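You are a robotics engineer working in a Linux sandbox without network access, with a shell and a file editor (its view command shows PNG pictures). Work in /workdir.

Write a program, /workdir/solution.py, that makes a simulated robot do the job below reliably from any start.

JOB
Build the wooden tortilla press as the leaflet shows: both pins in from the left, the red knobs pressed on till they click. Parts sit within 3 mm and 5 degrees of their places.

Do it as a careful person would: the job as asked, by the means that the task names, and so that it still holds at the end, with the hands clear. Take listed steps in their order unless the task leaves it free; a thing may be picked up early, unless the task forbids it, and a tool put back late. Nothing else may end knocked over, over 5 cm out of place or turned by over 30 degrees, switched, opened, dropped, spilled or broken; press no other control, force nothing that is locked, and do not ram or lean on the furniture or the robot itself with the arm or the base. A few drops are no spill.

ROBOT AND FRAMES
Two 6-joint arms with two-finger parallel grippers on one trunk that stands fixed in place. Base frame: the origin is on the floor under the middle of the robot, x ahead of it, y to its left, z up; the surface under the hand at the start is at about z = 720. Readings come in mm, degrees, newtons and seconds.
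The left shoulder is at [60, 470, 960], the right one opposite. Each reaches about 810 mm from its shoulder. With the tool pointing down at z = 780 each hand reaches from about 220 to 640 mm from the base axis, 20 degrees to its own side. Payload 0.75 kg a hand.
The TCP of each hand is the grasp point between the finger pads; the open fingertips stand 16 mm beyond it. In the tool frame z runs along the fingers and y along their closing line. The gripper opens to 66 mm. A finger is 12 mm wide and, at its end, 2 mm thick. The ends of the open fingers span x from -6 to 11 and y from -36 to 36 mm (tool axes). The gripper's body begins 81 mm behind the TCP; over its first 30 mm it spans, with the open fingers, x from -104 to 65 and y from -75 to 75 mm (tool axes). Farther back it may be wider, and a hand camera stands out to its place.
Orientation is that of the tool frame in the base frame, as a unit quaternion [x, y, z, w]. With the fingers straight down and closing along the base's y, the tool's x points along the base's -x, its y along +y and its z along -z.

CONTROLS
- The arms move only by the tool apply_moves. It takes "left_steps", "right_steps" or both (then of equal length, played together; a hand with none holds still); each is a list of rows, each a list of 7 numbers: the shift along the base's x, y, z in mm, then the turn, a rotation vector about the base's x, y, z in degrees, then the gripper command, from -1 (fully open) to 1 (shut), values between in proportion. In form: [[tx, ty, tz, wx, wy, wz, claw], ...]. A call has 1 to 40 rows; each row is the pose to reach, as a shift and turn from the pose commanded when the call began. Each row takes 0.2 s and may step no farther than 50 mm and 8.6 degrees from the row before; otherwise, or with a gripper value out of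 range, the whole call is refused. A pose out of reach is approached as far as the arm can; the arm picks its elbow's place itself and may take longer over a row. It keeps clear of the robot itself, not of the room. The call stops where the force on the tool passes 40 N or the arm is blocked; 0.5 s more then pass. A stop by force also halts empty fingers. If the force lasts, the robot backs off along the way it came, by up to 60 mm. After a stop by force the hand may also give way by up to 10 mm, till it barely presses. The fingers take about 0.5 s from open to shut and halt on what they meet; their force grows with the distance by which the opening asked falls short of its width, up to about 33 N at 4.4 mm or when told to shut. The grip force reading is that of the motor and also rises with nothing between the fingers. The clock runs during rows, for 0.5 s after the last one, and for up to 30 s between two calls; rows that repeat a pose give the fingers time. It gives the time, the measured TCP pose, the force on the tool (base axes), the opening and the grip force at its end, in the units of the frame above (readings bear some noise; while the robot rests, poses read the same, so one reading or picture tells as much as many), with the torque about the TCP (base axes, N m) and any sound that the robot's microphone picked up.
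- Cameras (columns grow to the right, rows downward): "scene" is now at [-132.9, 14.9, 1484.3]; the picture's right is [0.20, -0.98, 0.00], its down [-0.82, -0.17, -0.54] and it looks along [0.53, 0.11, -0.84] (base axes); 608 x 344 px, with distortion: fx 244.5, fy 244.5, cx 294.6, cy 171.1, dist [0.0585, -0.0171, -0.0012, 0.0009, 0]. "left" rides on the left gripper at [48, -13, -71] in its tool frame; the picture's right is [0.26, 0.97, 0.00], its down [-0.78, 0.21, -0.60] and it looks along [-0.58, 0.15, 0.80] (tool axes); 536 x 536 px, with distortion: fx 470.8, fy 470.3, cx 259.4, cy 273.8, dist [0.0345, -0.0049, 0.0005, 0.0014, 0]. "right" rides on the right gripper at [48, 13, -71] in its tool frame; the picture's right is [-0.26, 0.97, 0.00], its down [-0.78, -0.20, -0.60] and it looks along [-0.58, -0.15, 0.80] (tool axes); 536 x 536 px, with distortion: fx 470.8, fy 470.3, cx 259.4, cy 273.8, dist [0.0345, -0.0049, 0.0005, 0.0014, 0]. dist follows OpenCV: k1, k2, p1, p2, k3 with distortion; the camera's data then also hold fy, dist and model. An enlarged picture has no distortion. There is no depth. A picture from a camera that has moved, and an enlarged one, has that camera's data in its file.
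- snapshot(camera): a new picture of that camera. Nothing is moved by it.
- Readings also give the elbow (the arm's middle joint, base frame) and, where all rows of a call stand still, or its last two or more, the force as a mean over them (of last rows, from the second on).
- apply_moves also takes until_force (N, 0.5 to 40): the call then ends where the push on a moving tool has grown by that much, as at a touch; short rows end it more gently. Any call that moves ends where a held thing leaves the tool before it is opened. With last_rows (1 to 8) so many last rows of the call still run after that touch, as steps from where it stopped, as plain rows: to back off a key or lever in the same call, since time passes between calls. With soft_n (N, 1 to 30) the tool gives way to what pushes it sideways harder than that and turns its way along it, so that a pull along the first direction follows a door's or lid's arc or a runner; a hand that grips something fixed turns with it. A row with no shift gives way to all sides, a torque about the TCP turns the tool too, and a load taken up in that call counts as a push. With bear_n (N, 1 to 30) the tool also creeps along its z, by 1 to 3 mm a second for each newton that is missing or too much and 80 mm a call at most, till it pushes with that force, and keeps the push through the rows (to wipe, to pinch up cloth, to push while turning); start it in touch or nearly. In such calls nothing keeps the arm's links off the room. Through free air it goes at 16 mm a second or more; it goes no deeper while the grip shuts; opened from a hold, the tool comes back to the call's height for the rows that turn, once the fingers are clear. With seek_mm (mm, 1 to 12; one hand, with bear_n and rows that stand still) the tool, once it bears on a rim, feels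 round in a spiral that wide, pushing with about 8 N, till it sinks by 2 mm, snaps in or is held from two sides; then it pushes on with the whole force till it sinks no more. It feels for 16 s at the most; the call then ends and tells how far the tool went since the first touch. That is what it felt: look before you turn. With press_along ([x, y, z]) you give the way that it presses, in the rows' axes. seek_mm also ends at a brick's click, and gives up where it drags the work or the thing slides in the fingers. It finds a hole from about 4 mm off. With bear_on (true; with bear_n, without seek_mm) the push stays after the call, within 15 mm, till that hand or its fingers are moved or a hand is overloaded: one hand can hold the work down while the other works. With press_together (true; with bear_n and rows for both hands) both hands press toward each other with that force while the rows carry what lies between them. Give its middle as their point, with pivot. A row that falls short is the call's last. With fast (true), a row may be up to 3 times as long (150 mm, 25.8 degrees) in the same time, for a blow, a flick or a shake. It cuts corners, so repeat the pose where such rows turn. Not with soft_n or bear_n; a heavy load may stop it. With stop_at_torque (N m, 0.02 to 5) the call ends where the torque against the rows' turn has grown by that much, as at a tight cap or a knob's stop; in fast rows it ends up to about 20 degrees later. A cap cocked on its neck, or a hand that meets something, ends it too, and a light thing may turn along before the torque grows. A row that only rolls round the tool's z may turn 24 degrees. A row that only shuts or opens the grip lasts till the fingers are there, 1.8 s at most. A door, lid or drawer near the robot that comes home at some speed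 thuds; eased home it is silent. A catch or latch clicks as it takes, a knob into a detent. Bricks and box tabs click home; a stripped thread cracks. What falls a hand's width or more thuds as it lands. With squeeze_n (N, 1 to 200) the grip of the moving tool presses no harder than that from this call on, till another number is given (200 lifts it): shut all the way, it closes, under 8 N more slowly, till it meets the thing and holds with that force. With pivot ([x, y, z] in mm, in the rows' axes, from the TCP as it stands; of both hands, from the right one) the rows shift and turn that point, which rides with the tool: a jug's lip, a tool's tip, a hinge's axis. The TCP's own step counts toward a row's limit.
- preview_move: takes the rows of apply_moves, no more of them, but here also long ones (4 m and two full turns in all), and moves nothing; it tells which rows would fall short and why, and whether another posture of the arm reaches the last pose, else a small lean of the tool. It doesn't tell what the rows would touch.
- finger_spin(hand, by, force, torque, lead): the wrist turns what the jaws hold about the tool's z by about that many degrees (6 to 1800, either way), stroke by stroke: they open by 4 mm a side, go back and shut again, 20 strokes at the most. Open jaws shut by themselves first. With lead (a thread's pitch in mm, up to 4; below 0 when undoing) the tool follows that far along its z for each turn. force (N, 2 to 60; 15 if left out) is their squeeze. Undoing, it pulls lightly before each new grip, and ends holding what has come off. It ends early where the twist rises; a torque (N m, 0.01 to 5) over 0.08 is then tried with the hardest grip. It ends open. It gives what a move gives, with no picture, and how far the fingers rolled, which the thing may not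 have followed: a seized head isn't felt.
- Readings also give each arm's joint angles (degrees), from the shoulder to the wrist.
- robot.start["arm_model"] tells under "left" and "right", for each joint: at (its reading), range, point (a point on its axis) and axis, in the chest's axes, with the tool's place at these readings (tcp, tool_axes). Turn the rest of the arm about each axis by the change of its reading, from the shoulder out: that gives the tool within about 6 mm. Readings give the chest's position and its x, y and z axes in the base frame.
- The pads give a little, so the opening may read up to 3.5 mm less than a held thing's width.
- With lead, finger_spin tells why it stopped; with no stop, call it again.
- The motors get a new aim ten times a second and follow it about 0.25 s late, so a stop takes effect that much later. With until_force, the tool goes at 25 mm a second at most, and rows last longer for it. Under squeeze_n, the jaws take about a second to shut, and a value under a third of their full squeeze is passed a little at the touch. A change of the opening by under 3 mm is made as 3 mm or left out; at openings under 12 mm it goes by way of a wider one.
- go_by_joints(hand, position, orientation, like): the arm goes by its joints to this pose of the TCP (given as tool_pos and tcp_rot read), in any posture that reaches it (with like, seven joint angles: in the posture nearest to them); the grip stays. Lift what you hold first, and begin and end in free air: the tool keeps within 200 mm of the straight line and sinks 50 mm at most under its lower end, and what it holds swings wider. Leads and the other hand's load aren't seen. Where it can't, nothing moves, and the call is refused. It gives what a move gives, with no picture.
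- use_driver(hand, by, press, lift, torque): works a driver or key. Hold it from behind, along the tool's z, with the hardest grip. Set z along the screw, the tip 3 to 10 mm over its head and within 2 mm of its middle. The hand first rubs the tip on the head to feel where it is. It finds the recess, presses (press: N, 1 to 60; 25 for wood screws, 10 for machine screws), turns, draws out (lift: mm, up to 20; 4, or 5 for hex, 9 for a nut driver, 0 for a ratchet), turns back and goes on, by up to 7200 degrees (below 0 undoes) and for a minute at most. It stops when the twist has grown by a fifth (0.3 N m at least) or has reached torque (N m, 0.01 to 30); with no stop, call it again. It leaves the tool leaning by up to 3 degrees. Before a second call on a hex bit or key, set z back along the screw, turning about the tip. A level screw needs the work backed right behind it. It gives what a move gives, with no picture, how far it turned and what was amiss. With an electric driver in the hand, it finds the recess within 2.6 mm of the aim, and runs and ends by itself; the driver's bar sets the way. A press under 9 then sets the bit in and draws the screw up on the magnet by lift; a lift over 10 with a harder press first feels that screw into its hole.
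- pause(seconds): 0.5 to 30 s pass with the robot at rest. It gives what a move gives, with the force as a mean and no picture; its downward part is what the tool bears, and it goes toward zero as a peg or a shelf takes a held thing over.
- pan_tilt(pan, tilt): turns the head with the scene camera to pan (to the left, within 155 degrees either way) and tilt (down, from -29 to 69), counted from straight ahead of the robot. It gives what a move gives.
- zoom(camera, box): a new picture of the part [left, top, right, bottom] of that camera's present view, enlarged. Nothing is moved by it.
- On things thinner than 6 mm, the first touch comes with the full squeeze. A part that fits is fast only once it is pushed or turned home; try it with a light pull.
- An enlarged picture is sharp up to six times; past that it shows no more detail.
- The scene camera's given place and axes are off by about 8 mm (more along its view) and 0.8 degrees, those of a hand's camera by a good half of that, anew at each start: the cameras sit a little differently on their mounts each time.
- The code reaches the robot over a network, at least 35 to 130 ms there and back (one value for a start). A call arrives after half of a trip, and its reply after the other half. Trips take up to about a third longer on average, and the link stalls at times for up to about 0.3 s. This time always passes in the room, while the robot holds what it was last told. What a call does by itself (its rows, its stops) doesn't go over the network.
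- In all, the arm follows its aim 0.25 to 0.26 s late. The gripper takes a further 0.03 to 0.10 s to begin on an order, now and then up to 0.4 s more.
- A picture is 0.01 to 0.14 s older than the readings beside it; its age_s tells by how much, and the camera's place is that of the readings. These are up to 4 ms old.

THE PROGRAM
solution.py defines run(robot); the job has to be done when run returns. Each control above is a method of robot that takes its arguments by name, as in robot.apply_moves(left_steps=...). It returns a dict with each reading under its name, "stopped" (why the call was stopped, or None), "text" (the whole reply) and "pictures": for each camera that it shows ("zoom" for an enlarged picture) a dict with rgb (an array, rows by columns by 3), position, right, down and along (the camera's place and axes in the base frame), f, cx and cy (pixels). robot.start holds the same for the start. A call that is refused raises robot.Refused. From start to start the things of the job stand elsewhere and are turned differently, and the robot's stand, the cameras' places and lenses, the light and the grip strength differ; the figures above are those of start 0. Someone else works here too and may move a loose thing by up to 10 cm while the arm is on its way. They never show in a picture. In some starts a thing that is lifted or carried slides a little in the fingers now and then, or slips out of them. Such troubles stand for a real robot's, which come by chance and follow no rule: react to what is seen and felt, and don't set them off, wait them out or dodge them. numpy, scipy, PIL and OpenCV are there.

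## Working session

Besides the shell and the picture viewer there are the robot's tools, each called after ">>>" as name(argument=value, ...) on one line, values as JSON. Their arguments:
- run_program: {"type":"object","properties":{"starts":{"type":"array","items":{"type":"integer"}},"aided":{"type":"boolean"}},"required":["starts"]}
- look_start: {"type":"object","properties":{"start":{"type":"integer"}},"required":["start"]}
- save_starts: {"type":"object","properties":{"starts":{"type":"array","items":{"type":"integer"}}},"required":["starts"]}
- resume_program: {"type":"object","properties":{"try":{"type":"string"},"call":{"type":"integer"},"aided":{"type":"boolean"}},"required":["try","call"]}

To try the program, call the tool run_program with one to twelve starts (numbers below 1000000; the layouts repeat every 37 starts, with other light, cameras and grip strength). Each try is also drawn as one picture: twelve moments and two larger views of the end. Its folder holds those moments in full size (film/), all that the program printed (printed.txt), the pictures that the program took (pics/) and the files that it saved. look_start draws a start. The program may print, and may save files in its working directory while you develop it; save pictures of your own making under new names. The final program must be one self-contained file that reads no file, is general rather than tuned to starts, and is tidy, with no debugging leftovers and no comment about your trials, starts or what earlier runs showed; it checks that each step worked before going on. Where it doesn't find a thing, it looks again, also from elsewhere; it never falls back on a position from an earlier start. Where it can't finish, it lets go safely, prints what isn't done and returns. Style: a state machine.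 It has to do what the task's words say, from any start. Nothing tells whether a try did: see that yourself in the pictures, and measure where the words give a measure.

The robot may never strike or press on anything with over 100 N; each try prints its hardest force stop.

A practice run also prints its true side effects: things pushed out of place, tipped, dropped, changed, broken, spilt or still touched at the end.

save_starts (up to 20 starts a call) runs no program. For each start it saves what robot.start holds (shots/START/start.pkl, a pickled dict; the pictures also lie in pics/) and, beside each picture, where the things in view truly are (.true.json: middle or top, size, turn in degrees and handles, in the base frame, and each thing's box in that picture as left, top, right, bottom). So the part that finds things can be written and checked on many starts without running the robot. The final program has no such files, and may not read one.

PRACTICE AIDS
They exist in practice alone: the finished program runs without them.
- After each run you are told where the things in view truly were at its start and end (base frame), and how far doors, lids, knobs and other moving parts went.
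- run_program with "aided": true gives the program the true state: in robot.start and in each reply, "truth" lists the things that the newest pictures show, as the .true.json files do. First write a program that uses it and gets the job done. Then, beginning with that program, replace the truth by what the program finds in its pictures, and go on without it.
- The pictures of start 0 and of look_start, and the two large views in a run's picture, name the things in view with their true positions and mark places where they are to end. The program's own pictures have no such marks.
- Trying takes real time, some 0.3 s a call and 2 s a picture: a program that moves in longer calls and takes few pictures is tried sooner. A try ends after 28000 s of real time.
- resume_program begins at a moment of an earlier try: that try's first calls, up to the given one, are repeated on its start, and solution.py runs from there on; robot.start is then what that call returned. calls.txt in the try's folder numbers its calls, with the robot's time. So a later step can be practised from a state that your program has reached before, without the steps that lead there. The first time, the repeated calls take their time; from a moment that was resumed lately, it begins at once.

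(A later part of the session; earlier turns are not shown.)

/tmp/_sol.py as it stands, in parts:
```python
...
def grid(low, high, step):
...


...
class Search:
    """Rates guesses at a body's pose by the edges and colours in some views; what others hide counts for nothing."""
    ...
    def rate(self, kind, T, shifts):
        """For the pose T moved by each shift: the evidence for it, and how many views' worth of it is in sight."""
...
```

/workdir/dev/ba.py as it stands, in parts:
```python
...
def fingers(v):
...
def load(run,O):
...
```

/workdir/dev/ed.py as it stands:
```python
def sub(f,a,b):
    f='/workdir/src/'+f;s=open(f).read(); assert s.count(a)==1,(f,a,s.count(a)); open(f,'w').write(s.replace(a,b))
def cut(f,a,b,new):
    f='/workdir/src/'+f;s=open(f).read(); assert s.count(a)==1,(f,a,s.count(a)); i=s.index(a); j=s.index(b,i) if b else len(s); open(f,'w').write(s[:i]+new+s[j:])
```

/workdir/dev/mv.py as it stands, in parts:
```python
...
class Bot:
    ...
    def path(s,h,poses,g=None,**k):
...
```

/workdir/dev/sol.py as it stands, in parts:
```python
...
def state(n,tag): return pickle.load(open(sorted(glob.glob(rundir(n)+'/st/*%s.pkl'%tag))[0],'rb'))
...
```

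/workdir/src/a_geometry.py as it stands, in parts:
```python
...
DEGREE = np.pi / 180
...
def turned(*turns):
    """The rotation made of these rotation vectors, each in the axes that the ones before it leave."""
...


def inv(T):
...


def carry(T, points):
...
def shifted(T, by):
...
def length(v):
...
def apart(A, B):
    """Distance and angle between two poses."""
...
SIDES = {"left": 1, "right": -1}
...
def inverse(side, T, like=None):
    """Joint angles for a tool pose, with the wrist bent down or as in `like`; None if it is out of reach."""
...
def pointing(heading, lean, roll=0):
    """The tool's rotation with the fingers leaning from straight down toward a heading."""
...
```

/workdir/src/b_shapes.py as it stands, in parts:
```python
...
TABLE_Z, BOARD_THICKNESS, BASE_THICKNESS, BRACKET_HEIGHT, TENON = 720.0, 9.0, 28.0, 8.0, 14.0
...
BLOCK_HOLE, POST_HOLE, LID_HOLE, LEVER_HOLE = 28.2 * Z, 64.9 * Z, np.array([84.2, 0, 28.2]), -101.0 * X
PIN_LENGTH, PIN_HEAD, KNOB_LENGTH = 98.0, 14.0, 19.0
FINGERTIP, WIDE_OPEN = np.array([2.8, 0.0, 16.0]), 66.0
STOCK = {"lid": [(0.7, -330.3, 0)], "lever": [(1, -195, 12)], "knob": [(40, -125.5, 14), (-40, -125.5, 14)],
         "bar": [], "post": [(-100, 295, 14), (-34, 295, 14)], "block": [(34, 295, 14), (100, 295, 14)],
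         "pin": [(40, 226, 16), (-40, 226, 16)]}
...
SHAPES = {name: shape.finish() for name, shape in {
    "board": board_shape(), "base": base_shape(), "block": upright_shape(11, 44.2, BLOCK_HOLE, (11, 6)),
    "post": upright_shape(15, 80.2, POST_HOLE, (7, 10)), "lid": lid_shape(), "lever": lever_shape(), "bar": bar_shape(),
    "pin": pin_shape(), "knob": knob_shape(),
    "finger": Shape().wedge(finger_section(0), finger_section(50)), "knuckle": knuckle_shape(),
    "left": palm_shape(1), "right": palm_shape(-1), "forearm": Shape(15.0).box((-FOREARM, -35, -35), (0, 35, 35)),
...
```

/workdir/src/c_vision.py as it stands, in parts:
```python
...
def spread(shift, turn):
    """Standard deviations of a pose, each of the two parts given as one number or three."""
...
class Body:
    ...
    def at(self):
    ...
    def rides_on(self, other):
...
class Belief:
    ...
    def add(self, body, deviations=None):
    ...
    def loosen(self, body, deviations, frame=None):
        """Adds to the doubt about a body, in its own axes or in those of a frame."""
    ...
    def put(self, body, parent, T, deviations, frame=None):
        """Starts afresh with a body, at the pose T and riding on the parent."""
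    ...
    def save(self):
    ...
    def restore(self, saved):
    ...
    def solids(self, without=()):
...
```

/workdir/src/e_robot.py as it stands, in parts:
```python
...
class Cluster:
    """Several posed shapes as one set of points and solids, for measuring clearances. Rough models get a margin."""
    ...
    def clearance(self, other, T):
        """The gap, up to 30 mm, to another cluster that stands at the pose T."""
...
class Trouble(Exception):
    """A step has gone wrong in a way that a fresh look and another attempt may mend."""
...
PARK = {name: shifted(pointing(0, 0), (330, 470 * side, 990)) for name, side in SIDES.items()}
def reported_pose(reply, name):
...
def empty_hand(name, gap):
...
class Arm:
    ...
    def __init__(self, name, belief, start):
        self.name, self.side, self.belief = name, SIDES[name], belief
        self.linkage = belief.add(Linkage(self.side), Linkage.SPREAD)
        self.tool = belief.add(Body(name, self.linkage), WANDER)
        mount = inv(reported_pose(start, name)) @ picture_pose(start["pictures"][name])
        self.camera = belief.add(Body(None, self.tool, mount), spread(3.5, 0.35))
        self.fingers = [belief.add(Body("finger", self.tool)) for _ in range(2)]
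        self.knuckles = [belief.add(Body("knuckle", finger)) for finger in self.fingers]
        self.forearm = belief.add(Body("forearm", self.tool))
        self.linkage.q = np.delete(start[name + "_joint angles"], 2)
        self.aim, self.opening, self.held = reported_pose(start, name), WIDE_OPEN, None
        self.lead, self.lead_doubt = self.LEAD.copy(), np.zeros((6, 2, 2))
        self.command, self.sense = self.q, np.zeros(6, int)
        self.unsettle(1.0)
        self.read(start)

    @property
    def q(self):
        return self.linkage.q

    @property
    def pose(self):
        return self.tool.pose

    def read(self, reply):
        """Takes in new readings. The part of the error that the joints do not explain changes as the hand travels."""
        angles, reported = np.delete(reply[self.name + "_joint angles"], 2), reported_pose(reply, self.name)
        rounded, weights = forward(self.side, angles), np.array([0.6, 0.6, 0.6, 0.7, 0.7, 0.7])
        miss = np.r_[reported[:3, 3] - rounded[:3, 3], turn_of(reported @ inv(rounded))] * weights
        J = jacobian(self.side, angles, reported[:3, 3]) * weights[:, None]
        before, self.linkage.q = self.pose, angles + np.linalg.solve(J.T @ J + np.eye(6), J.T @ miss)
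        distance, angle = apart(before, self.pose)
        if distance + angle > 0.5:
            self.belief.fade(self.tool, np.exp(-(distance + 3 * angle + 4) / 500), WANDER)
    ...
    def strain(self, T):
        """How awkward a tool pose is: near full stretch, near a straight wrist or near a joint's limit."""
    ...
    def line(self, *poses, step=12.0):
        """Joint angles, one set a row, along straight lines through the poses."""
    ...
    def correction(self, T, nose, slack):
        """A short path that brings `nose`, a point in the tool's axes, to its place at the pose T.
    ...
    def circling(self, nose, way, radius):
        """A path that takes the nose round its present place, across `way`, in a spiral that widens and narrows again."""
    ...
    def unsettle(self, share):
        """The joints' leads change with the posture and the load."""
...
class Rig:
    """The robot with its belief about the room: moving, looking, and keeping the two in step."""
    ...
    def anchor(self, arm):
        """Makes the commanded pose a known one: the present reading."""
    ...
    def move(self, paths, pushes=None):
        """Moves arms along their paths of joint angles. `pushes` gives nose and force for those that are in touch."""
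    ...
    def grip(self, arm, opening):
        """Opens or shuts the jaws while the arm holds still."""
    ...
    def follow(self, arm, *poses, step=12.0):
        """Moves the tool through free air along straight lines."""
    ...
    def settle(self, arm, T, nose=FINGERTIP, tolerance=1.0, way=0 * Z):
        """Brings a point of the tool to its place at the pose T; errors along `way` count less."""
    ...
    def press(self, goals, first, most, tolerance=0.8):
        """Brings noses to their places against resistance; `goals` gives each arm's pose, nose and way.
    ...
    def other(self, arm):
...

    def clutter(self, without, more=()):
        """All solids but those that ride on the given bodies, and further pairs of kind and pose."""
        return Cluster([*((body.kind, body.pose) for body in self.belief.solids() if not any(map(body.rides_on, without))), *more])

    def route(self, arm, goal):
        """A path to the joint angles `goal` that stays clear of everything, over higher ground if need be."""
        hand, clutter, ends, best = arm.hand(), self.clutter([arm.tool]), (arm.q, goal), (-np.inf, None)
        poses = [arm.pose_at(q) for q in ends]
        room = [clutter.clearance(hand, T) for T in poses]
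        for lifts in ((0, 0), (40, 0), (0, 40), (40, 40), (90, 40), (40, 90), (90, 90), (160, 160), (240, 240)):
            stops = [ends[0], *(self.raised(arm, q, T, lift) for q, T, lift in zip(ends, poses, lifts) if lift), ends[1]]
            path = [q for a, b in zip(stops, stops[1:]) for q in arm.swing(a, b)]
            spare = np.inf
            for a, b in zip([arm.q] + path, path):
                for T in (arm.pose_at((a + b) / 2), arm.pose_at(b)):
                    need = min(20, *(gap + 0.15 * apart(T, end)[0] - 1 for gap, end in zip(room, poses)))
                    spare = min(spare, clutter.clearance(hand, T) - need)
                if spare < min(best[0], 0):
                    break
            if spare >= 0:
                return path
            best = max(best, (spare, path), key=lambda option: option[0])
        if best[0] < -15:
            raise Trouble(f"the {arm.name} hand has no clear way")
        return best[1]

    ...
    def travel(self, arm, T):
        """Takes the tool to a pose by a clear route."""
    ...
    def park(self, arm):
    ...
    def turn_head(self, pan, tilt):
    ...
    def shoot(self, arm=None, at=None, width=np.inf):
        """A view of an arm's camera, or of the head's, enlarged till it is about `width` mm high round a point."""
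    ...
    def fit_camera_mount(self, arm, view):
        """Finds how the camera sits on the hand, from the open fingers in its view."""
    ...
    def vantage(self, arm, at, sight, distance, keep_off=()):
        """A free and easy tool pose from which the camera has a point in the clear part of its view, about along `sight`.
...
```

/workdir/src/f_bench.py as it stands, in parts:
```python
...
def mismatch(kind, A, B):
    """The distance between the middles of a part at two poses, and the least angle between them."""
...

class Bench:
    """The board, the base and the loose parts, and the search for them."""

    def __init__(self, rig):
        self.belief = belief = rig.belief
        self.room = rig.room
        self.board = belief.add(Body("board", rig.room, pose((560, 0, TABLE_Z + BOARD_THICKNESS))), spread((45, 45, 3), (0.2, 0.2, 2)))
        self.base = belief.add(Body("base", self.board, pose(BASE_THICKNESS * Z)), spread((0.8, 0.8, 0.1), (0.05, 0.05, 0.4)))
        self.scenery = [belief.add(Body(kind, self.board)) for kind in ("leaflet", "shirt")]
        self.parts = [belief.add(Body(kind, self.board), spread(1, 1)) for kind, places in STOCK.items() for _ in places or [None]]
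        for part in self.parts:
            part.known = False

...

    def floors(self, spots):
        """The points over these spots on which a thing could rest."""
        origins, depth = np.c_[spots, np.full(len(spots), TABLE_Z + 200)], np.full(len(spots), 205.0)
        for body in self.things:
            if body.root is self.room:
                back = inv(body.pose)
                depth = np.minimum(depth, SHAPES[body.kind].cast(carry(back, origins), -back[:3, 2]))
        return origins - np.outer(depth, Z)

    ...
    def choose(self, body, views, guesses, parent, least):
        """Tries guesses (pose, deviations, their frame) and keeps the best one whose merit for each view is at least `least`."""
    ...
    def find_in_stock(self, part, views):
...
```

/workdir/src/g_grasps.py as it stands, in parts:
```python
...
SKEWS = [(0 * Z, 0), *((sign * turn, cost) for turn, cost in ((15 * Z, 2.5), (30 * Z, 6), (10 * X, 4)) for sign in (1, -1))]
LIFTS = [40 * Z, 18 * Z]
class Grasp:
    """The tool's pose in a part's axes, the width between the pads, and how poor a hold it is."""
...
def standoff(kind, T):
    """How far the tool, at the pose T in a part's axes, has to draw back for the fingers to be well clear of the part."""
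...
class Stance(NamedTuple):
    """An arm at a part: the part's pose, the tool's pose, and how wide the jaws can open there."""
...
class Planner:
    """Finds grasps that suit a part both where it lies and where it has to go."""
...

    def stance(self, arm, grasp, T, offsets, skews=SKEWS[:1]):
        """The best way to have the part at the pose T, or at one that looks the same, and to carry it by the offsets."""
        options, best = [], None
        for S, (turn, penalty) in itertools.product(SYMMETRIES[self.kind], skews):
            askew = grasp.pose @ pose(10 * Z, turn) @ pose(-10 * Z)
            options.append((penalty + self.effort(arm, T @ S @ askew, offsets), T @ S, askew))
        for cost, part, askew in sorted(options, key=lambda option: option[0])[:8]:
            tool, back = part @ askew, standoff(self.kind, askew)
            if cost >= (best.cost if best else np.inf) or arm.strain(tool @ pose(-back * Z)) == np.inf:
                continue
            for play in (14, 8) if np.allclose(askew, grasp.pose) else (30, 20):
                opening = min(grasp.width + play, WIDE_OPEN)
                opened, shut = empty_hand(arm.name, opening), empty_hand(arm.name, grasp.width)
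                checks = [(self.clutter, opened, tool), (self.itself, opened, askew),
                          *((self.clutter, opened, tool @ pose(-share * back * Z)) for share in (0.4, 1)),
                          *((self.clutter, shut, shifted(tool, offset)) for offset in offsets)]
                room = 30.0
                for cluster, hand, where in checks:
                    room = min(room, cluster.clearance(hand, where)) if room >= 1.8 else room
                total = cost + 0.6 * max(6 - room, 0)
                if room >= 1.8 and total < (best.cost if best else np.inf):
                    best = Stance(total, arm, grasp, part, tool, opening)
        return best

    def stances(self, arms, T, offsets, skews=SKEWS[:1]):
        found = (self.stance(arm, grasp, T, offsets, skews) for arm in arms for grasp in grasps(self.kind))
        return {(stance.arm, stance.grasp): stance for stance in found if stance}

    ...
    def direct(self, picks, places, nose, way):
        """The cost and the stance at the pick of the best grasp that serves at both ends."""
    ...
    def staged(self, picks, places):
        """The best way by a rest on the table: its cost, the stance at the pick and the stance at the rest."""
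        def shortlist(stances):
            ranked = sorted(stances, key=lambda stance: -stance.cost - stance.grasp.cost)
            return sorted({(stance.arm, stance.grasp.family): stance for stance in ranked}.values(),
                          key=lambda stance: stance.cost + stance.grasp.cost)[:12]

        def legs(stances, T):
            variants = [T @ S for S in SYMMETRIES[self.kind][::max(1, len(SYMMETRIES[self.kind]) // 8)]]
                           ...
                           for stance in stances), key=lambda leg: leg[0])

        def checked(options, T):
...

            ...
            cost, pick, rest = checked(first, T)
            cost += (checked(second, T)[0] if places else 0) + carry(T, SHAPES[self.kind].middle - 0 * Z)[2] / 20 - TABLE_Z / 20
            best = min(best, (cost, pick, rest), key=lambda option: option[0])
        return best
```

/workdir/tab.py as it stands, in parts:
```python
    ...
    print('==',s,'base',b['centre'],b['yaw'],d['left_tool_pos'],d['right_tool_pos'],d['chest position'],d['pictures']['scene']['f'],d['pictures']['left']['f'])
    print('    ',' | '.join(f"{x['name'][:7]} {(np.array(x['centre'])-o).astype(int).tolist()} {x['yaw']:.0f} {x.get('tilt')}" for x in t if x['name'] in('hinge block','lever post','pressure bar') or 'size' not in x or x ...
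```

```bash
cd /workdir; python3 - <<'E'
import sys; sys.path.insert(0,'dev')
from ed import *
sub('g_grasps.py','''            cost += (checked(second, T)[0] if places else 0) + carry(T, SHAPES[self.kind].middle - 0 * Z)[2] / 20 - TABLE_Z / 20
''','''            cost += (checked(second, T)[0] if places else 0) + (carry(T, SHAPES[self.kind].middle)[2] - TABLE_Z) / 20
''')
sub('g_grasps.py','def stance(self, arm, grasp, T, offsets, skews=SKEWS[:1]):','def stance(self, arm, grasp, T, offsets, skews=SKEWS[:1], least=1.8):')
sub('g_grasps.py','if room >= 1.8 else room','if room >= least else room')
sub('g_grasps.py','if room >= 1.8 and total','if room >= least and total')
sub('f_bench.py','''class Bench:
''','''def resting_base(along):
    """The pose of the base, in the board's axes, when its middle is drawn out to `along`.

    It rides on the near brackets with its far edge on the board, and then tips till its near edge is on the table.
    """
    if along > -1.2:
        return pose((along, 0, BASE_THICKNESS))
    tilts = -(BRACKET_HEIGHT + BOARD_THICKNESS) / max(-11 - along, 134), BRACKET_HEIGHT / max(241 + along, 129)
    tilt = np.interp(along, (-145, -112), tilts)
    return pose((along, 0, BRACKET_HEIGHT - (along + 126) * tilt), tilt / DEGREE * Y) @ pose(BASE_THICKNESS * Z)


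class Bench:
''')
sub('f_bench.py','''    def floors(self, spots):''','''    @property
    def base_ends(self):
        """The middles of the base's near and far lower edge, in the board's axes."""
        return carry(self.base.local, [(-120, 0, -BASE_THICKNESS), (120, 0, -BASE_THICKNESS)])

    @property
    def along(self):
        return self.base_ends[:, 0].mean()

    def floors(self, spots):''')
sub('f_bench.py','        self.room = rig.room\n','        self.rig, self.room = rig, rig.room\n')
s=open('src/f_bench.py').read()
s+='''
    def find_base(self, views):
        """Searches the views for the base along the whole track on which it is drawn out."""
        search = Search(self.belief, views, [body for body in self.things if body.rides_on(self.base)], 5.0)
        asides, guesses = grid((0, -24, 0), (0, 24, 0), 6), []
        for along, yaw in itertools.product(range(-240, 1, 6), range(-9, 10, 3)):
            T = self.board.pose @ resting_base(along) @ pose(turn=yaw * Z)
            merit = search.rate("base", T, asides)[0]
            guesses.append((merit.max(), shifted(T, asides[merit.argmax()])))
        saved = self.belief.save()
        for _, T in sorted(guesses, key=lambda guess: -guess[0])[:4]:
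            self.belief.put(self.base, self.board, T, spread((4, 4, 2), (1, 2.5, 2)))
            if self.rig.look(views, self.things).get(self.base, 0) > 0.45:
                return True
            self.belief.restore(saved)
        return False

    def find_in_hand(self, arm, views):
        """Searches the views for a part that has slid or swung in the fingers."""
        part, pads = arm.held, arm.pose @ pose(8 * Z)
        guesses = [(pads @ pose(slide * Z, swing * Y) @ inv(pads) @ part.pose, spread((4, 0.5, 4), (1, 7, 1)), pads)
                   for slide in (0, 10) for swing in (0, 16, -16, 34, -34)]
        return self.choose(part, views, guesses, arm.tool, 0.3)
'''
open('src/f_bench.py','w').write(s)
sub('g_grasps.py','''    def stances(self''','''    def stances(self''')
E
cat >> src/g_grasps.py <<'E'


def touching(rig, arm, body, point, way, ahead=0 * X):
    """A tool pose in which the shut fingers touch a body near a point, ready to push along `way` and to go on by `ahead`."""
    hand, target = empty_hand(arm.name, 0), Cluster([(body.kind, body.pose)])
    clutter, options, best = rig.clutter([arm.tool for arm in rig.arms], but=body), [], (np.inf, None)
    for heading, lean, roll in itertools.product(range(0, 360, 15), (10, 15, 22, 32, 45, 58), range(0, 360, 30)):
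        rotation = pointing(heading, lean, roll)
        T = shifted(rotation, point - carry(rotation, FINGERTIP))
        if (square := rotation[:3, 2] @ way) > -0.05 and (strain := arm.strain(T)) < np.inf:
            options.append(((strain + arm.strain(shifted(T, ahead))) / 2 + 4 * (1 - square), T))
    for cost, T in sorted(options, key=lambda option: option[0]):
        if cost >= best[0]:
            break
        back = 0.0
        while back < 12 and (gap := target.clearance(hand, shifted(T, -back * way))) < -0.2:
            back -= gap
        T = shifted(T, -back * way)
        room = clutter.clearance(hand, T)
        if back < 12 and room > 0.5 and clutter.clearance(hand, shifted(T, -8 * way)) > 0:
            best = min(best, (cost + back / 4 + 0.6 * max(6 - room, 0), T), key=lambda option: option[0])
    if best[1] is None:
        raise Trouble(f"the {arm.name} fingers cannot get at the {body.kind}")
    return best[1]
E
python3 - <<'E'
import sys; sys.path.insert(0,'/workdir/dev')
from ed import *
cut('e_robot.py','    def clutter(self, without','    def route(','''    def clutter(self, without, more=(), but=None):
        """The solids, less one and less all that ride on the bodies `without`, and further pairs of kind and pose."""
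        return Cluster([*((body.kind, body.pose) for body in self.belief.solids([but]) if not any(map(body.rides_on, without))), *more])

''')
E
cat > src/h_job.py <<'E'


# ------------------------------------------------------------------------------------------------ the leaflet

class Mating(NamedTuple):
    """How a kind of part goes to its seat, in the base's axes."""
    hand: str  # the arm that usually does it
    way: np.ndarray  # the direction in which the part goes home
    nose: np.ndarray  # the point of the part that has to be right
    gates: list  # offsets from the seat, in free air, at which the part is lined up
    stages: list  # distances from the seat, in touch, at which the progress is checked


MATINGS = {"block": Mating("left", -Z, -TENON * Z, [36 * Z, 18 * Z], [8, 0]),
           "post": Mating("left", -Z, -TENON * Z, [36 * Z, 18 * Z], [8, 0]),
           "lid": Mating("right", -Z, LID_HOLE, [12 * X + 97 * Z, 50 * Z], [33, 19, 0]),
           "bar": Mating("left", -Z, 0 * Z, [32 * Z, 13 * Z], [3, 0]),
           "lever": Mating("right", -Z, LEVER_HOLE, [52 * Z, 33 * Z], [20, 0]),
           "pin": Mating("left", -Y, -PIN_LENGTH * Y, [125 * Y, 103 * Y], [82, 59, 19, 0]),
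           "knob": Mating("right", Y, 0 * Y, [-35 * Y, -17 * Y], [7])}
# The point of a part that later parts have to meet.
MEETINGS = {"block": BLOCK_HOLE, "post": POST_HOLE, "lid": np.array([-25.0, 0, 38]), "pin": -PIN_LENGTH * Y}


class Step(NamedTuple):
    """A step of the leaflet: where the part's origin belongs in the base's axes, and the steps whose parts guide it."""
    name: str
    kind: str
    place: tuple
    guides: tuple = ()


STEPS = [RIGHT_BLOCK := Step("right hinge block", "block", (100, -31.5, 0)),
         LEFT_BLOCK := Step("left hinge block", "block", (100, 31.5, 0)),
         RIGHT_POST := Step("right lever post", "post", (-100, -27.5, 0)),
         LEFT_POST := Step("left lever post", "post", (-100, 27.5, 0)),
         LID := Step("lid", "lid", (15.8, 0, 0), (RIGHT_BLOCK, LEFT_BLOCK)),
         HINGE_PIN := Step("hinge pin", "pin", (100, 42.5, 28.2), (LEFT_BLOCK,)),
         Step("hinge knob", "knob", (100, -43, 28.2), (HINGE_PIN,)),
         Step("pressure bar", "bar", (-9.3, 0, 44.8), (LID,)),
         Step("lever", "lever", (1, 0, 63.8), (RIGHT_POST, LEFT_POST)),
         LEVER_PIN := Step("lever pin", "pin", (-100, 42.5, 64.9), (LEFT_POST,)),
         Step("lever knob", "knob", (-100, -43, 64.9), (LEVER_PIN,))]


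# ------------------------------------------------------------------------------------------------ the job

DRAWN_EDGE = 248.0  # the base's near edge comes this far toward the robot
ATTEMPTS = 8


class State(enum.Enum):
    SURVEY = enum.auto()
    DRAW_BASE = enum.auto()
    NEXT_STEP = enum.auto()
    PICK = enum.auto()
    SET_ASIDE = enum.auto()
    MATE = enum.auto()
    PUSH_HOME = enum.auto()
    RETURN_BASE = enum.auto()
    LET_GO = enum.auto()
    REPORT = enum.auto()
    DONE = enum.auto()


class Job:
    """The state machine. Each state is a method that does its work, checks it, and names the next state."""

    def __init__(self, robot):
        self.rig = Rig(robot)
        self.bench, self.belief = Bench(self.rig), self.rig.belief
        self.base = self.bench.base
        self.state, self.step, self.arm = State.SURVEY, STEPS[0], self.rig.left
        self.placed, self.clicked, self.attempts = {}, set(), {}
        self.eyes, self.exits = [], {}

    def run(self):
        # For each state: its work, the state to go on with after trouble, and the one to go on with when it is given up.
        table = {State.SURVEY: (self.survey, State.SURVEY, State.REPORT),
                 State.DRAW_BASE: (self.draw_base, State.DRAW_BASE, State.RETURN_BASE),
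                 State.NEXT_STEP: (self.next_step, State.NEXT_STEP, State.LET_GO),
                 State.PICK: (self.pick, State.NEXT_STEP, State.LET_GO),
                 State.SET_ASIDE: (self.set_aside, State.NEXT_STEP, State.LET_GO),
                 State.MATE: (self.mate, State.NEXT_STEP, State.LET_GO),
                 State.PUSH_HOME: (self.push_home, State.NEXT_STEP, State.LET_GO),
                 State.LET_GO: (self.let_go, State.LET_GO, State.RETURN_BASE),
                 State.RETURN_BASE: (self.return_base, State.RETURN_BASE, State.REPORT),
                 State.REPORT: (self.report, State.REPORT, State.DONE)}
        while self.state is not State.DONE:
            work, retry, give_up = table[self.state]
            key = (self.state, self.step)
            self.attempts[key] = self.attempts.get(key, 0) + 1
            if self.attempts[key] > ATTEMPTS * (3 if self.state is State.NEXT_STEP else 1):
                self.state = give_up
                continue
            try:
                self.state = work()
            except (Trouble, self.rig.robot.Refused) as trouble:
                print(f"{self.state.name.lower()} ({self.step.name}): {trouble}")
                self.state = retry
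            self.withdraw()

    # ---------------------------------------------------------------- looking

    def look(self, at, arms=None, width=260):
        """Looks at a spot with the head and with the hands. Gives the views and the share of each body's edges found."""
        arms = self.eyes if arms is None else arms
        views = [self.rig.shoot(arm, at, width) for arm in (None, *arms)]
        return views, self.rig.look(views, self.bench.things + [finger for arm in arms for finger in arm.fingers])

    def look_at_base(self, at, moved):
        """Looks at a spot of the press, whose base may have been moved by some millimetres."""
        self.belief.loosen(self.base, moved * spread((1, 1, 0.15), (0.1, 0.2, 0.4)))
        views, shares = self.look(at, width=300)
        if shares.get(self.base, 1) < 0.3:
            if not self.bench.find_base(views):
                raise Trouble("the base is not to be seen")
            shares = self.rig.look(views, self.bench.things)
        return views, shares

    def watch(self, moved):
        """Looks at the part in the working hand and at what lies round it. Tells whether it is still held as it was."""
        arm, part = self.arm, self.arm.held
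        self.check_hold(arm)
        before = part.local
        self.belief.loosen(part, (0.4 + moved) * spread((0.5, 0.1, 0.5), (0.15, 0.8, 0.15)), arm.pose)
        views, shares = self.look_at_base(carry(part.pose, MATINGS[part.kind].nose), moved)
        if shares.get(part, 0) < 0.3 and not self.bench.find_in_hand(arm, views):
            raise Trouble(f"the {part.kind} is not to be seen in the hand")
        distance, angle = mismatch(part.kind, before, part.local)
        return distance < 6 and angle < 7

    def check_hold(self, arm):
        if arm.held and abs(arm.gap + 1.5 - arm.grasp.width) > 4.5:
            part, arm.held = arm.held, None
            self.belief.put(part, self.bench.board, part.pose, spread(1, 1))
            part.known = False
            raise Trouble(f"the {part.kind} has slipped from the fingers")

    def search(self, parts, centre, radius, sights):
        """Looks at a region from one side after another, till the parts are found."""
        arm = self.rig.left if centre[1] > self.bench.board.at[1] else self.rig.right
        self.rig.park(self.rig.other(arm))
        for forward_share, inward_share in sights:
            if (T := self.rig.vantage(arm, centre, (forward_share, -inward_share * arm.side, -1), 380)) is None:
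                continue
            self.rig.travel(arm, T)
            views, _ = self.look(centre, [arm], 350)
            self.find(parts, views, centre, radius)
            if all(part.known for part in parts):
                return

    def find(self, parts, views, centre, radius):
        for part in parts:
            part.known = part.known or self.bench.find_in_stock(part, views)
        for part in parts:
            part.known = part.known or self.bench.find(part, views, centre, radius)

    def follow_up(self, views, shares):
        """Searches for loose parts that are not where they were. Tells whether all is as it was."""
        same = True
        for part in self.bench.parts:
            if shares.get(part, 1) < 0.25 and part.root is self.rig.room and part not in self.placed.values():
                before, part.known = part.pose, False
                if not self.bench.choose(part, views, [(before, spread(3, 3), pose(part.middle))], part.parent, 0.3):
                    self.bench.find(part, views, part.middle, 125)
                same = same and part.known and mismatch(part.kind, before, part.pose) < (4, 5)
        return same

    def locate(self):
        """The parts that could serve the present step; if none is known, they are searched for."""
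        parts = [part for part in self.bench.parts if part.kind == self.step.kind and part not in self.placed.values()]
        mating, seat, board = MATINGS[self.step.kind], self.seat(self.step), self.bench.board.pose
        lost = [part for part in parts if not part.known]
        if lost and length(lost[0].middle - carry(seat, SHAPES[self.step.kind].middle)) < length(mating.gates[0]) + 30:
            views, _ = self.look_at_base(seat[:3, 3], 1)
            guesses = [(seat @ pose(-depth * mating.way), spread(3, 3), seat) for depth in range(0, int(length(mating.gates[-1])), 8)]
            self.bench.choose(lost[0], views, guesses, self.base, 0.35)
        regions = [*(part.middle * (1, 1, 0) + board[2, 3] * Z for part in lost),
                   *carry(board, [(20, 330, 10), (0, -220, 10), (-200, 170, 0), (-200, -170, 0), (-60, 0, 20), (-190, 400, 0), (-190, -400, 0)])]
        for k, centre in enumerate(regions):
            if any(part.known for part in parts) and (k >= len(lost) or all(part.known for part in parts)):
                break
            self.search(parts, centre, 170, [(0.45, 0.35), (0.1, 0.7)])
        near = [part for part in parts if part.known and mismatch(part.kind, part.pose, seat)[0] < 30]
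        return near or [part for part in parts if part.known]

    # ---------------------------------------------------------------- seats

    def seat(self, step):
        """The pose that a step's part should have, given where the parts that guide it truly are."""
        offset, way = np.zeros(3), MATINGS[step.kind].way
        for guide in step.guides:
            offset += (carry(self.placed[guide].local, MEETINGS[guide.kind]) - MEETINGS[guide.kind] - guide.place) / len(step.guides)
        return self.base.pose @ pose(step.place + offset - (offset @ way) * way)

    def misfit(self, step, part):
        """How far a part's nose is short of its seat and beside it, and by how much the part is turned."""
        mating, seat = MATINGS[step.kind], self.seat(step)
        miss = mating.nose - carry(inv(seat) @ part.pose, mating.nose)
        return miss @ mating.way, length(np.cross(miss, mating.way)), mismatch(part.kind, part.pose, seat)[1]

    def sits(self, step, tolerance):
        short, aside, angle = self.misfit(step, self.placed[step])
        return abs(short) < max(tolerance, 2.0) and aside < tolerance and angle < 4.5 and (step.kind != "knob" or step in self.clicked)

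    def gates(self):
        return [self.base.pose[:3, :3] @ gate for gate in MATINGS[self.step.kind].gates]

    def way(self, kind):
        return self.base.pose[:3, :3] @ MATINGS[kind].way

    # ---------------------------------------------------------------- getting clear

    def withdraw(self, *arms):
        """Takes hands out of tight places by the ways noted for them, opening those that hold nothing."""
        for arm in arms or list(self.exits):
            opening, poses = self.exits.pop(arm, (None, []))
            try:
                self.check_hold(arm)
            except Trouble as trouble:
                print(trouble)
            try:
                if opening and not arm.held and arm.opening < opening - 1:
                    self.rig.grip(arm, opening)
                if poses:
                    self.rig.follow(arm, *poses, step=8)
            except (Trouble, self.rig.robot.Refused) as trouble:
                print(f"drawing back: {trouble}")

    def release(self, stance, parent):
        """Lets go of the held part, draws back, and looks where the part has come to rest."""
        arm, part = stance.arm, stance.arm.held
        back = standoff(part.kind, inv(part.local))
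        self.belief.put(part, parent, part.pose, spread(1.0, 1.5), pose(part.middle))
        arm.held, self.exits[arm] = None, (stance.opening, [arm.pose @ pose(-back * Z)])
        self.withdraw(arm)
        views, shares = self.look_at_base(part.middle, 0.5)
        if shares.get(part, 0) < 0.3 and not self.bench.choose(part, views, [(part.pose, spread(4, 5), pose(part.middle))], parent, 0.3):
            part.known = False
            raise Trouble(f"the {part.kind} is not where it was let go")

    def set_fingers(self, contacts, way, ahead=0 * X):
        """Sets shut fingers on bodies; `contacts` gives each arm's body and a point in that body's axes."""
        relative = {}
        for arm, (body, point) in contacts.items():
            T = touching(self.rig, arm, body, carry(body.pose, point), way, ahead)
            relative[arm], arm.opening = inv(body.pose) @ T, 0
            self.rig.travel(arm, shifted(T, 45 * Z - 12 * way))
            self.eyes = [*dict.fromkeys([*self.eyes, arm])]
        self.look_at_base(np.mean([carry(body.pose, point) for body, point in contacts.values()], axis=0), 0.3)
        for arm, (body, _) in contacts.items():
            T = body.pose @ relative[arm]
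            self.exits[arm] = (None, [shifted(T, -8 * way), shifted(T, 45 * Z - 12 * way)])
            self.rig.follow(arm, shifted(T, -8 * way), step=8)
            self.rig.settle(arm, shifted(T, -6 * way), way=way)
        self.look_at_base(np.mean([carry(body.pose, point) for body, point in contacts.values()], axis=0), 0.3)
        self.rig.press({arm: (body.pose @ relative[arm], FINGERTIP, way) for arm, (body, _) in contacts.items()}, 0, 1)

    def shove(self, moves, way, most):
        """Pushes on with the fingers that are set, each by its shift. Gives the shifts that were made."""
        before = {arm: carry(arm.pose, FINGERTIP) for arm in moves}
        self.rig.press({arm: (shifted(arm.pose, by), FINGERTIP, way) for arm, by in moves.items()}, most / 3, most, 0.5)
        for arm in moves:
            self.exits[arm] = (None, [shifted(arm.pose, -8 * way), shifted(arm.pose, 45 * Z - 12 * way)])
        return {arm: carry(arm.pose, FINGERTIP) - before[arm] for arm in moves}

    # ---------------------------------------------------------------- the states

    def survey(self):
        """Finds the board and the parts, and how the cameras sit on the hands."""
        rig, bench = self.rig, self.bench
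        attempt = self.attempts[self.state, self.step] - 1
        for arm in rig.arms:
            rig.anchor(arm)
        rig.move({arm: arm.swing(arm.q, inverse(arm.side, PARK[arm.name])) for arm in rig.arms})
        rig.turn_head((0, 10, -10)[attempt % 3], 52 - 3 * (attempt // 3))
        if self.look(bench.board.at, [], 650)[1].get(bench.board, 0) < 0.4:
            raise Trouble("the board is not to be seen")
        views = [rig.shoot(None, carry(bench.board.pose, (0, -230, 10)), 330)]
        for arm in rig.arms:
            T = rig.vantage(arm, carry(bench.board.pose, (-20, 160 * arm.side, 10)), (0.5, -0.4 * arm.side, -1), 360)
            rig.travel(arm, T if T is not None else PARK[arm.name])
        for arm in rig.arms:
            views.append(rig.shoot(arm))
            if not rig.fit_camera_mount(arm, views[-1]):
                print(f"the {arm.name} camera does not show its fingers well")
        rig.look(views, bench.things + rig.left.fingers + rig.right.fingers)
        for side, centre in ((-1, (0, -230, 10)), (1, (20, 340, 20))):
            parts = [part for part in bench.parts if SIDES[MATINGS[part.kind].hand] == side]
            for part in parts:
                part.known = part.known or (side < 0 and bench.find_in_stock(part, views))
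            if not all(part.known for part in parts):
                self.search(parts, carry(bench.board.pose, centre), 185, [(0.45, 0.35), (0.7, 0.1), (0.15, 0.7)])
        return State.DRAW_BASE

    def draw_base(self):
        """Pinches the wall between a near mortise and the base's edge, lifts it over the brackets and draws it near."""
        rig, bench, board = self.rig, self.bench, self.bench.board
        goal = DRAWN_EDGE + 120 - board.at[0]
        if bench.along < goal + 15:
            return State.NEXT_STEP
        options = []
        for arm, lean in itertools.product(rig.arms, (0, 4, 8)):
            wall, rotation = np.array([-113.75, 27.5 * arm.side, -8.5]), pointing(-90 * arm.side, lean)
            grasp = shifted(rotation, wall - carry(rotation, FINGERTIP))
            options.append((arm.strain(self.base.pose @ grasp) + lean / 4, arm, wall, grasp))
        _, arm, wall, grasp = min(options, key=lambda option: option[0])
        rig.park(rig.other(arm))
        self.eyes, arm.opening = [arm], 21.5
        rig.travel(arm, self.base.pose @ shifted(grasp, 45 * Z))
        for height in (45, 16):
            rig.settle(arm, self.base.pose @ shifted(grasp, height * Z), tolerance=1.5)
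            self.look_at_base(carry(self.base.pose, wall), 0)
        rig.settle(arm, self.base.pose @ shifted(grasp, 13 * Z), tolerance=0.7, way=Z)
        self.exits[arm] = (21.5, [shifted(arm.pose, 25 * Z)])
        if rig.press({arm: (self.base.pose @ grasp, FINGERTIP, -Z)}, 0, 2) > 3:
            raise Trouble("the finger does not go into the mortise")
        rig.grip(arm, 0)
        if not 8 < arm.gap < 16:
            raise Trouble("the fingers have missed the base")
        start, poses = bench.along, []
        for along in np.linspace(min(start, -2), goal, 12):
            lift = np.interp(along, (goal, -112, 0), (0, 3, 11))
            rotation = pose(turn=np.interp(along, (goal, -112), (7, 4)) * Y) @ grasp
            poses.append(shifted(rotation, carry(board.pose @ resting_base(along), wall) + lift * Z - carry(rotation, FINGERTIP)))
        try:
            rig.follow(arm, poses[0], step=5)
            rig.settle(arm, poses[0], tolerance=3)
            rig.move({arm: arm.line(*poses[1:], step=7)}, {arm: (FINGERTIP, -3 * X)})
            rig.move({arm: arm.correction(poses[-1], FINGERTIP, 3)}, {arm: (FINGERTIP, -3 * Z)})
        finally:
            self.exits[arm] = (21.5, [shifted(arm.pose, 14 * Z), shifted(arm.pose, (10, 0, 50))])
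            tip = carry(inv(board.pose) @ arm.pose, FINGERTIP)
            T = shifted(board.pose @ resting_base(tip[0] + 116), (tip[1] - wall[1]) * Y)
            self.belief.put(self.base, board, T, spread((3, 3, 1), (0.5, 1, 2)))
        self.withdraw()
        self.look_at_base(self.base.at, 0)
        return State.DRAW_BASE

    def next_step(self):
        """Goes through the leaflet to the first step that is not done. The latest part must suit the one to come."""
        self.eyes = []
        for step in STEPS:
            self.step = step
            if step not in self.placed:
                self.arm = next((arm for arm in self.rig.arms if arm.held and arm.held.kind == step.kind), None)
                return State.MATE if self.arm else State.PICK
            latest = step is list(self.placed)[-1]
            tolerance = 1.0 + 0.3 * self.attempts.get((State.MATE, step), 0) if latest and step.kind in ("lid", "lever") else 2.8
            if not self.sits(step, min(tolerance, 2.8)):
                if step.kind in ("pin", "knob") and self.misfit(step, self.placed[step])[1] < 4:
                    return State.PUSH_HOME
                if latest:
                    del self.placed[step]
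                    return State.NEXT_STEP
        return State.RETURN_BASE

    def plan(self, parts):
        """The part to take and the stance in which to take it: straight to its seat if that is easy, else by a rest."""
        mating, options = MATINGS[self.step.kind], []
        usual = [arm for arm in self.rig.arms if arm.name == mating.hand and not arm.held]
        for arms in (usual, [arm for arm in self.rig.arms if not arm.held]):
            for part in parts:
                planner = Planner(self.rig, self.bench, part)
                stocked = any(length(part.at - carry(self.bench.board.pose, place)) < 5 for place in STOCK[part.kind])
                fixed = part.parent is self.base or (stocked and part.kind in ("block", "post", "pin", "knob"))
                picks = planner.stances(arms, part.pose, LIFTS, SKEWS[:1] if fixed else SKEWS)
                places = planner.stances(arms, self.seat(self.step), self.gates())
                options.append((*planner.direct(picks, places, mating.nose, self.way(part.kind)), part))
                if arms is not usual:
                    cost, pick, _ = planner.staged(picks.values(), places.values())
                    options.append((cost + 3, pick, part))
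            cost, stance, part = min(options, key=lambda option: option[0])
            if cost < 12:
                break
        if cost == np.inf:
            raise Trouble(f"no grasp suits the {self.step.kind}")
        return part, stance

    def pick(self):
        """Takes the step's part and lifts it."""
        rig, parts = self.rig, self.locate()
        if not parts:
            raise Trouble(f"no {self.step.kind} is to be found")
        part, stance = self.plan(parts)
        planned, arm = part.pose, stance.arm
        relative = inv(planned) @ stance.tool
        back = pose(-standoff(part.kind, relative) * Z)
        rig.park(rig.other(arm))
        self.arm, self.eyes, arm.opening = arm, [arm], stance.opening
        rig.travel(arm, stance.tool @ back)
        self.belief.loosen(part, spread((0.7, 0.7, 0.1), (0.1, 0.1, 1)), pose(part.middle))
        views, shares = self.look(part.middle, width=300)
        if not self.follow_up(views, shares) or mismatch(part.kind, planned, part.pose)[0] > 8:
            return State.PICK
        T = part.pose @ relative
        self.exits[arm] = (stance.opening, [T @ back])
        rig.settle(arm, T @ back, tolerance=1.5, way=T[:3, 2])
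        rig.follow(arm, T @ pose(-3 * Z), step=7)
        rig.settle(arm, T)
        rig.grip(arm, 0)
        if abs(arm.gap + 1.5 - stance.grasp.width) > 4.5:
            raise Trouble(f"the fingers have missed the {part.kind}")
        self.belief.put(part, arm.tool, arm.pose @ inv(stance.grasp.pose), spread((1.8, 0.3, 1.8), (0.7, 2.5, 0.7)), arm.pose @ pose(8 * Z))
        arm.held, arm.grasp = part, stance.grasp
        arm.unsettle(1)
        self.exits[arm] = (stance.opening, [shifted(arm.pose, lift) for lift in LIFTS[::-1]])
        self.withdraw()
        return State.MATE if arm.held else State.NEXT_STEP

    def held_grasp(self):
        return Grasp(inv(self.arm.held.local), self.arm.grasp.width)

    def set_aside(self):
        """Sets the held part down on the table, in a pose from which a better grasp can be had."""
        rig, arm, part = self.rig, self.arm, self.arm.held
        planner = Planner(rig, self.bench, part)
        places = planner.stances(rig.arms, self.seat(self.step), self.gates()) if part.kind == self.step.kind else {}
        hold = [Stance(0.0, arm, self.held_grasp(), part.pose, arm.pose, 0.0)]
        rest = planner.staged(hold, places.values())[2] or planner.staged(hold, [])[2]
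        if rest is None:
            raise Trouble(f"there is no place to set the {part.kind} down")
        rig.park(rig.other(arm))
        self.eyes, spot = [arm], inv(self.bench.board.pose) @ rest.part
        rig.travel(arm, shifted(rest.tool, LIFTS[0]))
        for height in (LIFTS[0], 10 * Z):
            rig.settle(arm, shifted(self.bench.board.pose @ spot, height) @ inv(part.local), tolerance=1.5)
            self.watch(0)
        self.exits[arm] = (rest.opening, [shifted(arm.pose, 30 * Z)])
        rig.press({arm: (shifted(self.bench.board.pose @ spot, -3 * Z) @ inv(part.local), FINGERTIP, -Z)}, 0, 2)
        self.release(rest, self.bench.board)
        return State.NEXT_STEP

    def mate(self):
        """Carries the held part to its seat, lines it up, presses it in by stages and lets go."""
        rig, step, arm, part = self.rig, self.step, self.arm, self.arm.held
        mating, self.eyes = MATINGS[step.kind], [arm]
        rig.park(rig.other(arm))
        self.watch(0)
        stance = Planner(rig, self.bench, part).stance(arm, self.held_grasp(), self.seat(step), self.gates(), least=0.2)
        if stance is None:
            return State.SET_ASIDE
        variant = inv(self.seat(step)) @ stance.part

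        def goal(offset):
            T = self.seat(step) @ pose(offset) @ variant @ inv(part.local)
            return T, carry(part.local, mating.nose), self.way(step.kind)

        if step.kind == "knob":
            self.back_pin(step.guides[0])
        rig.travel(arm, goal(mating.gates[0])[0])
        for gate in mating.gates:
            for _ in range(4):
                T, nose, way = goal(gate)
                rig.settle(arm, T, nose, 2.5 if gate is mating.gates[0] else 1.0, way)
                self.exits[arm] = (stance.opening, [goal(mating.gates[0])[0]])
                if not self.watch(0):
                    return State.MATE
                if apart(T, goal(gate)[0])[0] < (8 if gate is mating.gates[0] else 2.0):
                    break
        T, nose, way = goal(mating.gates[-1])
        rig.settle(arm, T, nose, 0.6, way)
        for depth in mating.stages:
            self.exits[arm] = (stance.opening, [goal(gate)[0] for gate in mating.gates[::-1]])
            self.insert(goal, depth)
        if step.kind == "knob":
            self.snap_knob(lambda: goal(0 * Z))
        self.release(stance, self.base)
        self.placed[step] = part
        return State.NEXT_STEP

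    def insert(self, goal, depth):
        """Presses the held part on to a stage. Where it sticks, it is eased back, lined up again and rubbed round."""
        rig, arm, mating = self.rig, self.arm, MATINGS[self.step.kind]
        for radius in (0, 0, 2.5, 4):
            if radius:
                _, nose, way = goal(0 * Z)
                rig.move({arm: arm.circling(nose, way, radius)}, {arm: (nose, 4 * way)})
            rig.press({arm: goal(-depth * mating.way)}, 1, 4)
            if not self.watch(1):
                raise Trouble(f"the {self.step.kind} has shifted in the fingers")
            short = self.misfit(self.step, arm.held)[0]
            if short < depth + (2.5 if depth else 1.5):
                return
            T, nose, way = goal(-(short + 1.5) * mating.way)
            rig.move({arm: arm.correction(T, nose, 0.6)}, {arm: (nose, 0 * Z)})
        raise Trouble(f"the {self.step.kind} does not go in")

    def back_pin(self, step):
        """Sets the left fingers on a pin's head and pushes the pin home; they stay there."""
        pin, way, arm = self.placed[step], self.way("pin"), self.rig.left
        self.set_fingers({arm: (pin, PIN_HEAD * Y)}, way)
        for _ in range(8):
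            short = self.misfit(step, pin)[0]
            if short < 1.2:
                return
            made = self.shove({arm: min(short, 15) * way}, way, 5)[arm] @ way
            self.belief.put(pin, self.base, shifted(pin.pose, made * way), spread((0.4, 1 + abs(made) / 3, 0.4), 0.7))
            self.look_at_base(pin.at, 1.5)
        raise Trouble("the pin does not go home")

    def snap_knob(self, goal):
        """Presses knob and pin together, harder and harder, till the knob clicks."""
        rig, left, right = self.rig, self.rig.left, self.rig.right
        rig.heard, backing, way = "", left.q, self.way("knob")
        for force in (4, 9, 14, 19, 24, 29, 34):
            T, nose, _ = goal()
            done = rig.move({right: right.correction(T, nose, 3) + [], left: [backing]}, {right: (nose, force * way), left: (FINGERTIP, -force * way)})
            if "click" in rig.heard or not done:
                break
        rig.move({right: [right.q], left: [left.q]}, {right: (), left: ()})
        if "click" in rig.heard:
            self.clicked.add(self.step)
        self.withdraw(left)

    def push_home(self):
        """Pushes a pin, or a knob on its pin, the rest of the way with shut fingers."""
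        step, part, right = self.step, self.placed[self.step], self.rig.right
        self.rig.park(right)
        self.back_pin(step if step.kind == "pin" else step.guides[0])
        if step.kind == "knob":
            self.set_fingers({right: (part, -KNOB_LENGTH * Y)}, self.way("knob"))
            T = shifted(right.pose, self.misfit(step, part)[0] * self.way("knob"))
            self.snap_knob(lambda: (T, FINGERTIP, None))
            self.belief.loosen(part, spread((0.3, 3, 0.3), 1))
        self.withdraw()
        self.look_at_base(part.at, 1)
        return State.NEXT_STEP

    def let_go(self):
        """The job cannot be finished: what the hands hold is set down."""
        self.arm = next((arm for arm in self.rig.arms if arm.held), None)
        if self.arm is None:
            return State.RETURN_BASE
        self.set_aside()
        return State.LET_GO

    def return_base(self):
        """Slides the base home with two fingertips on its near face, and nudges it sideways where the brackets catch it."""
        rig, bench = self.rig, self.bench
        self.eyes = []
        for arm in rig.arms:
            rig.park(arm)
        self.look_at_base(self.base.at, 0.5)
        near, far = bench.base_ends
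        if bench.along > -2.5 and near[2] < 2.5:
            return State.REPORT
        if bench.along > -4 and abs(near[1]) > 0.6:
            return self.nudge_base(0)
        if -37 < bench.along < -26 and abs(far[1]) > 0.8:
            return self.nudge_base(1)
        points = {arm: np.array([-120, 77 * arm.side, -12]) for arm in rig.arms}
        self.set_fingers({arm: (self.base, point) for arm, point in points.items()}, X, -bench.along * X)
        self.eyes = []
        for stop in (-185, -150, -100, -72, -50, -34, -17, 1.5):
            if stop < bench.along + 6:
                continue
            near, far = bench.base_ends
            near, far = (end[1] - np.clip(end[1], *np.array([-0.2, 0.2]) * (stop - bench.along)) for end in (near, far))
            target = bench.board.pose @ pose((stop, (near + far) / 2, 0), (far - near) / 240 / DEGREE * Z) @ pose(-stop * X) @ resting_base(min(stop, -2))
            target = shifted(target, max(stop + 2, 0) * X)
            moves = {arm: carry(target, point) - carry(self.base.pose, point) for arm, point in points.items()}
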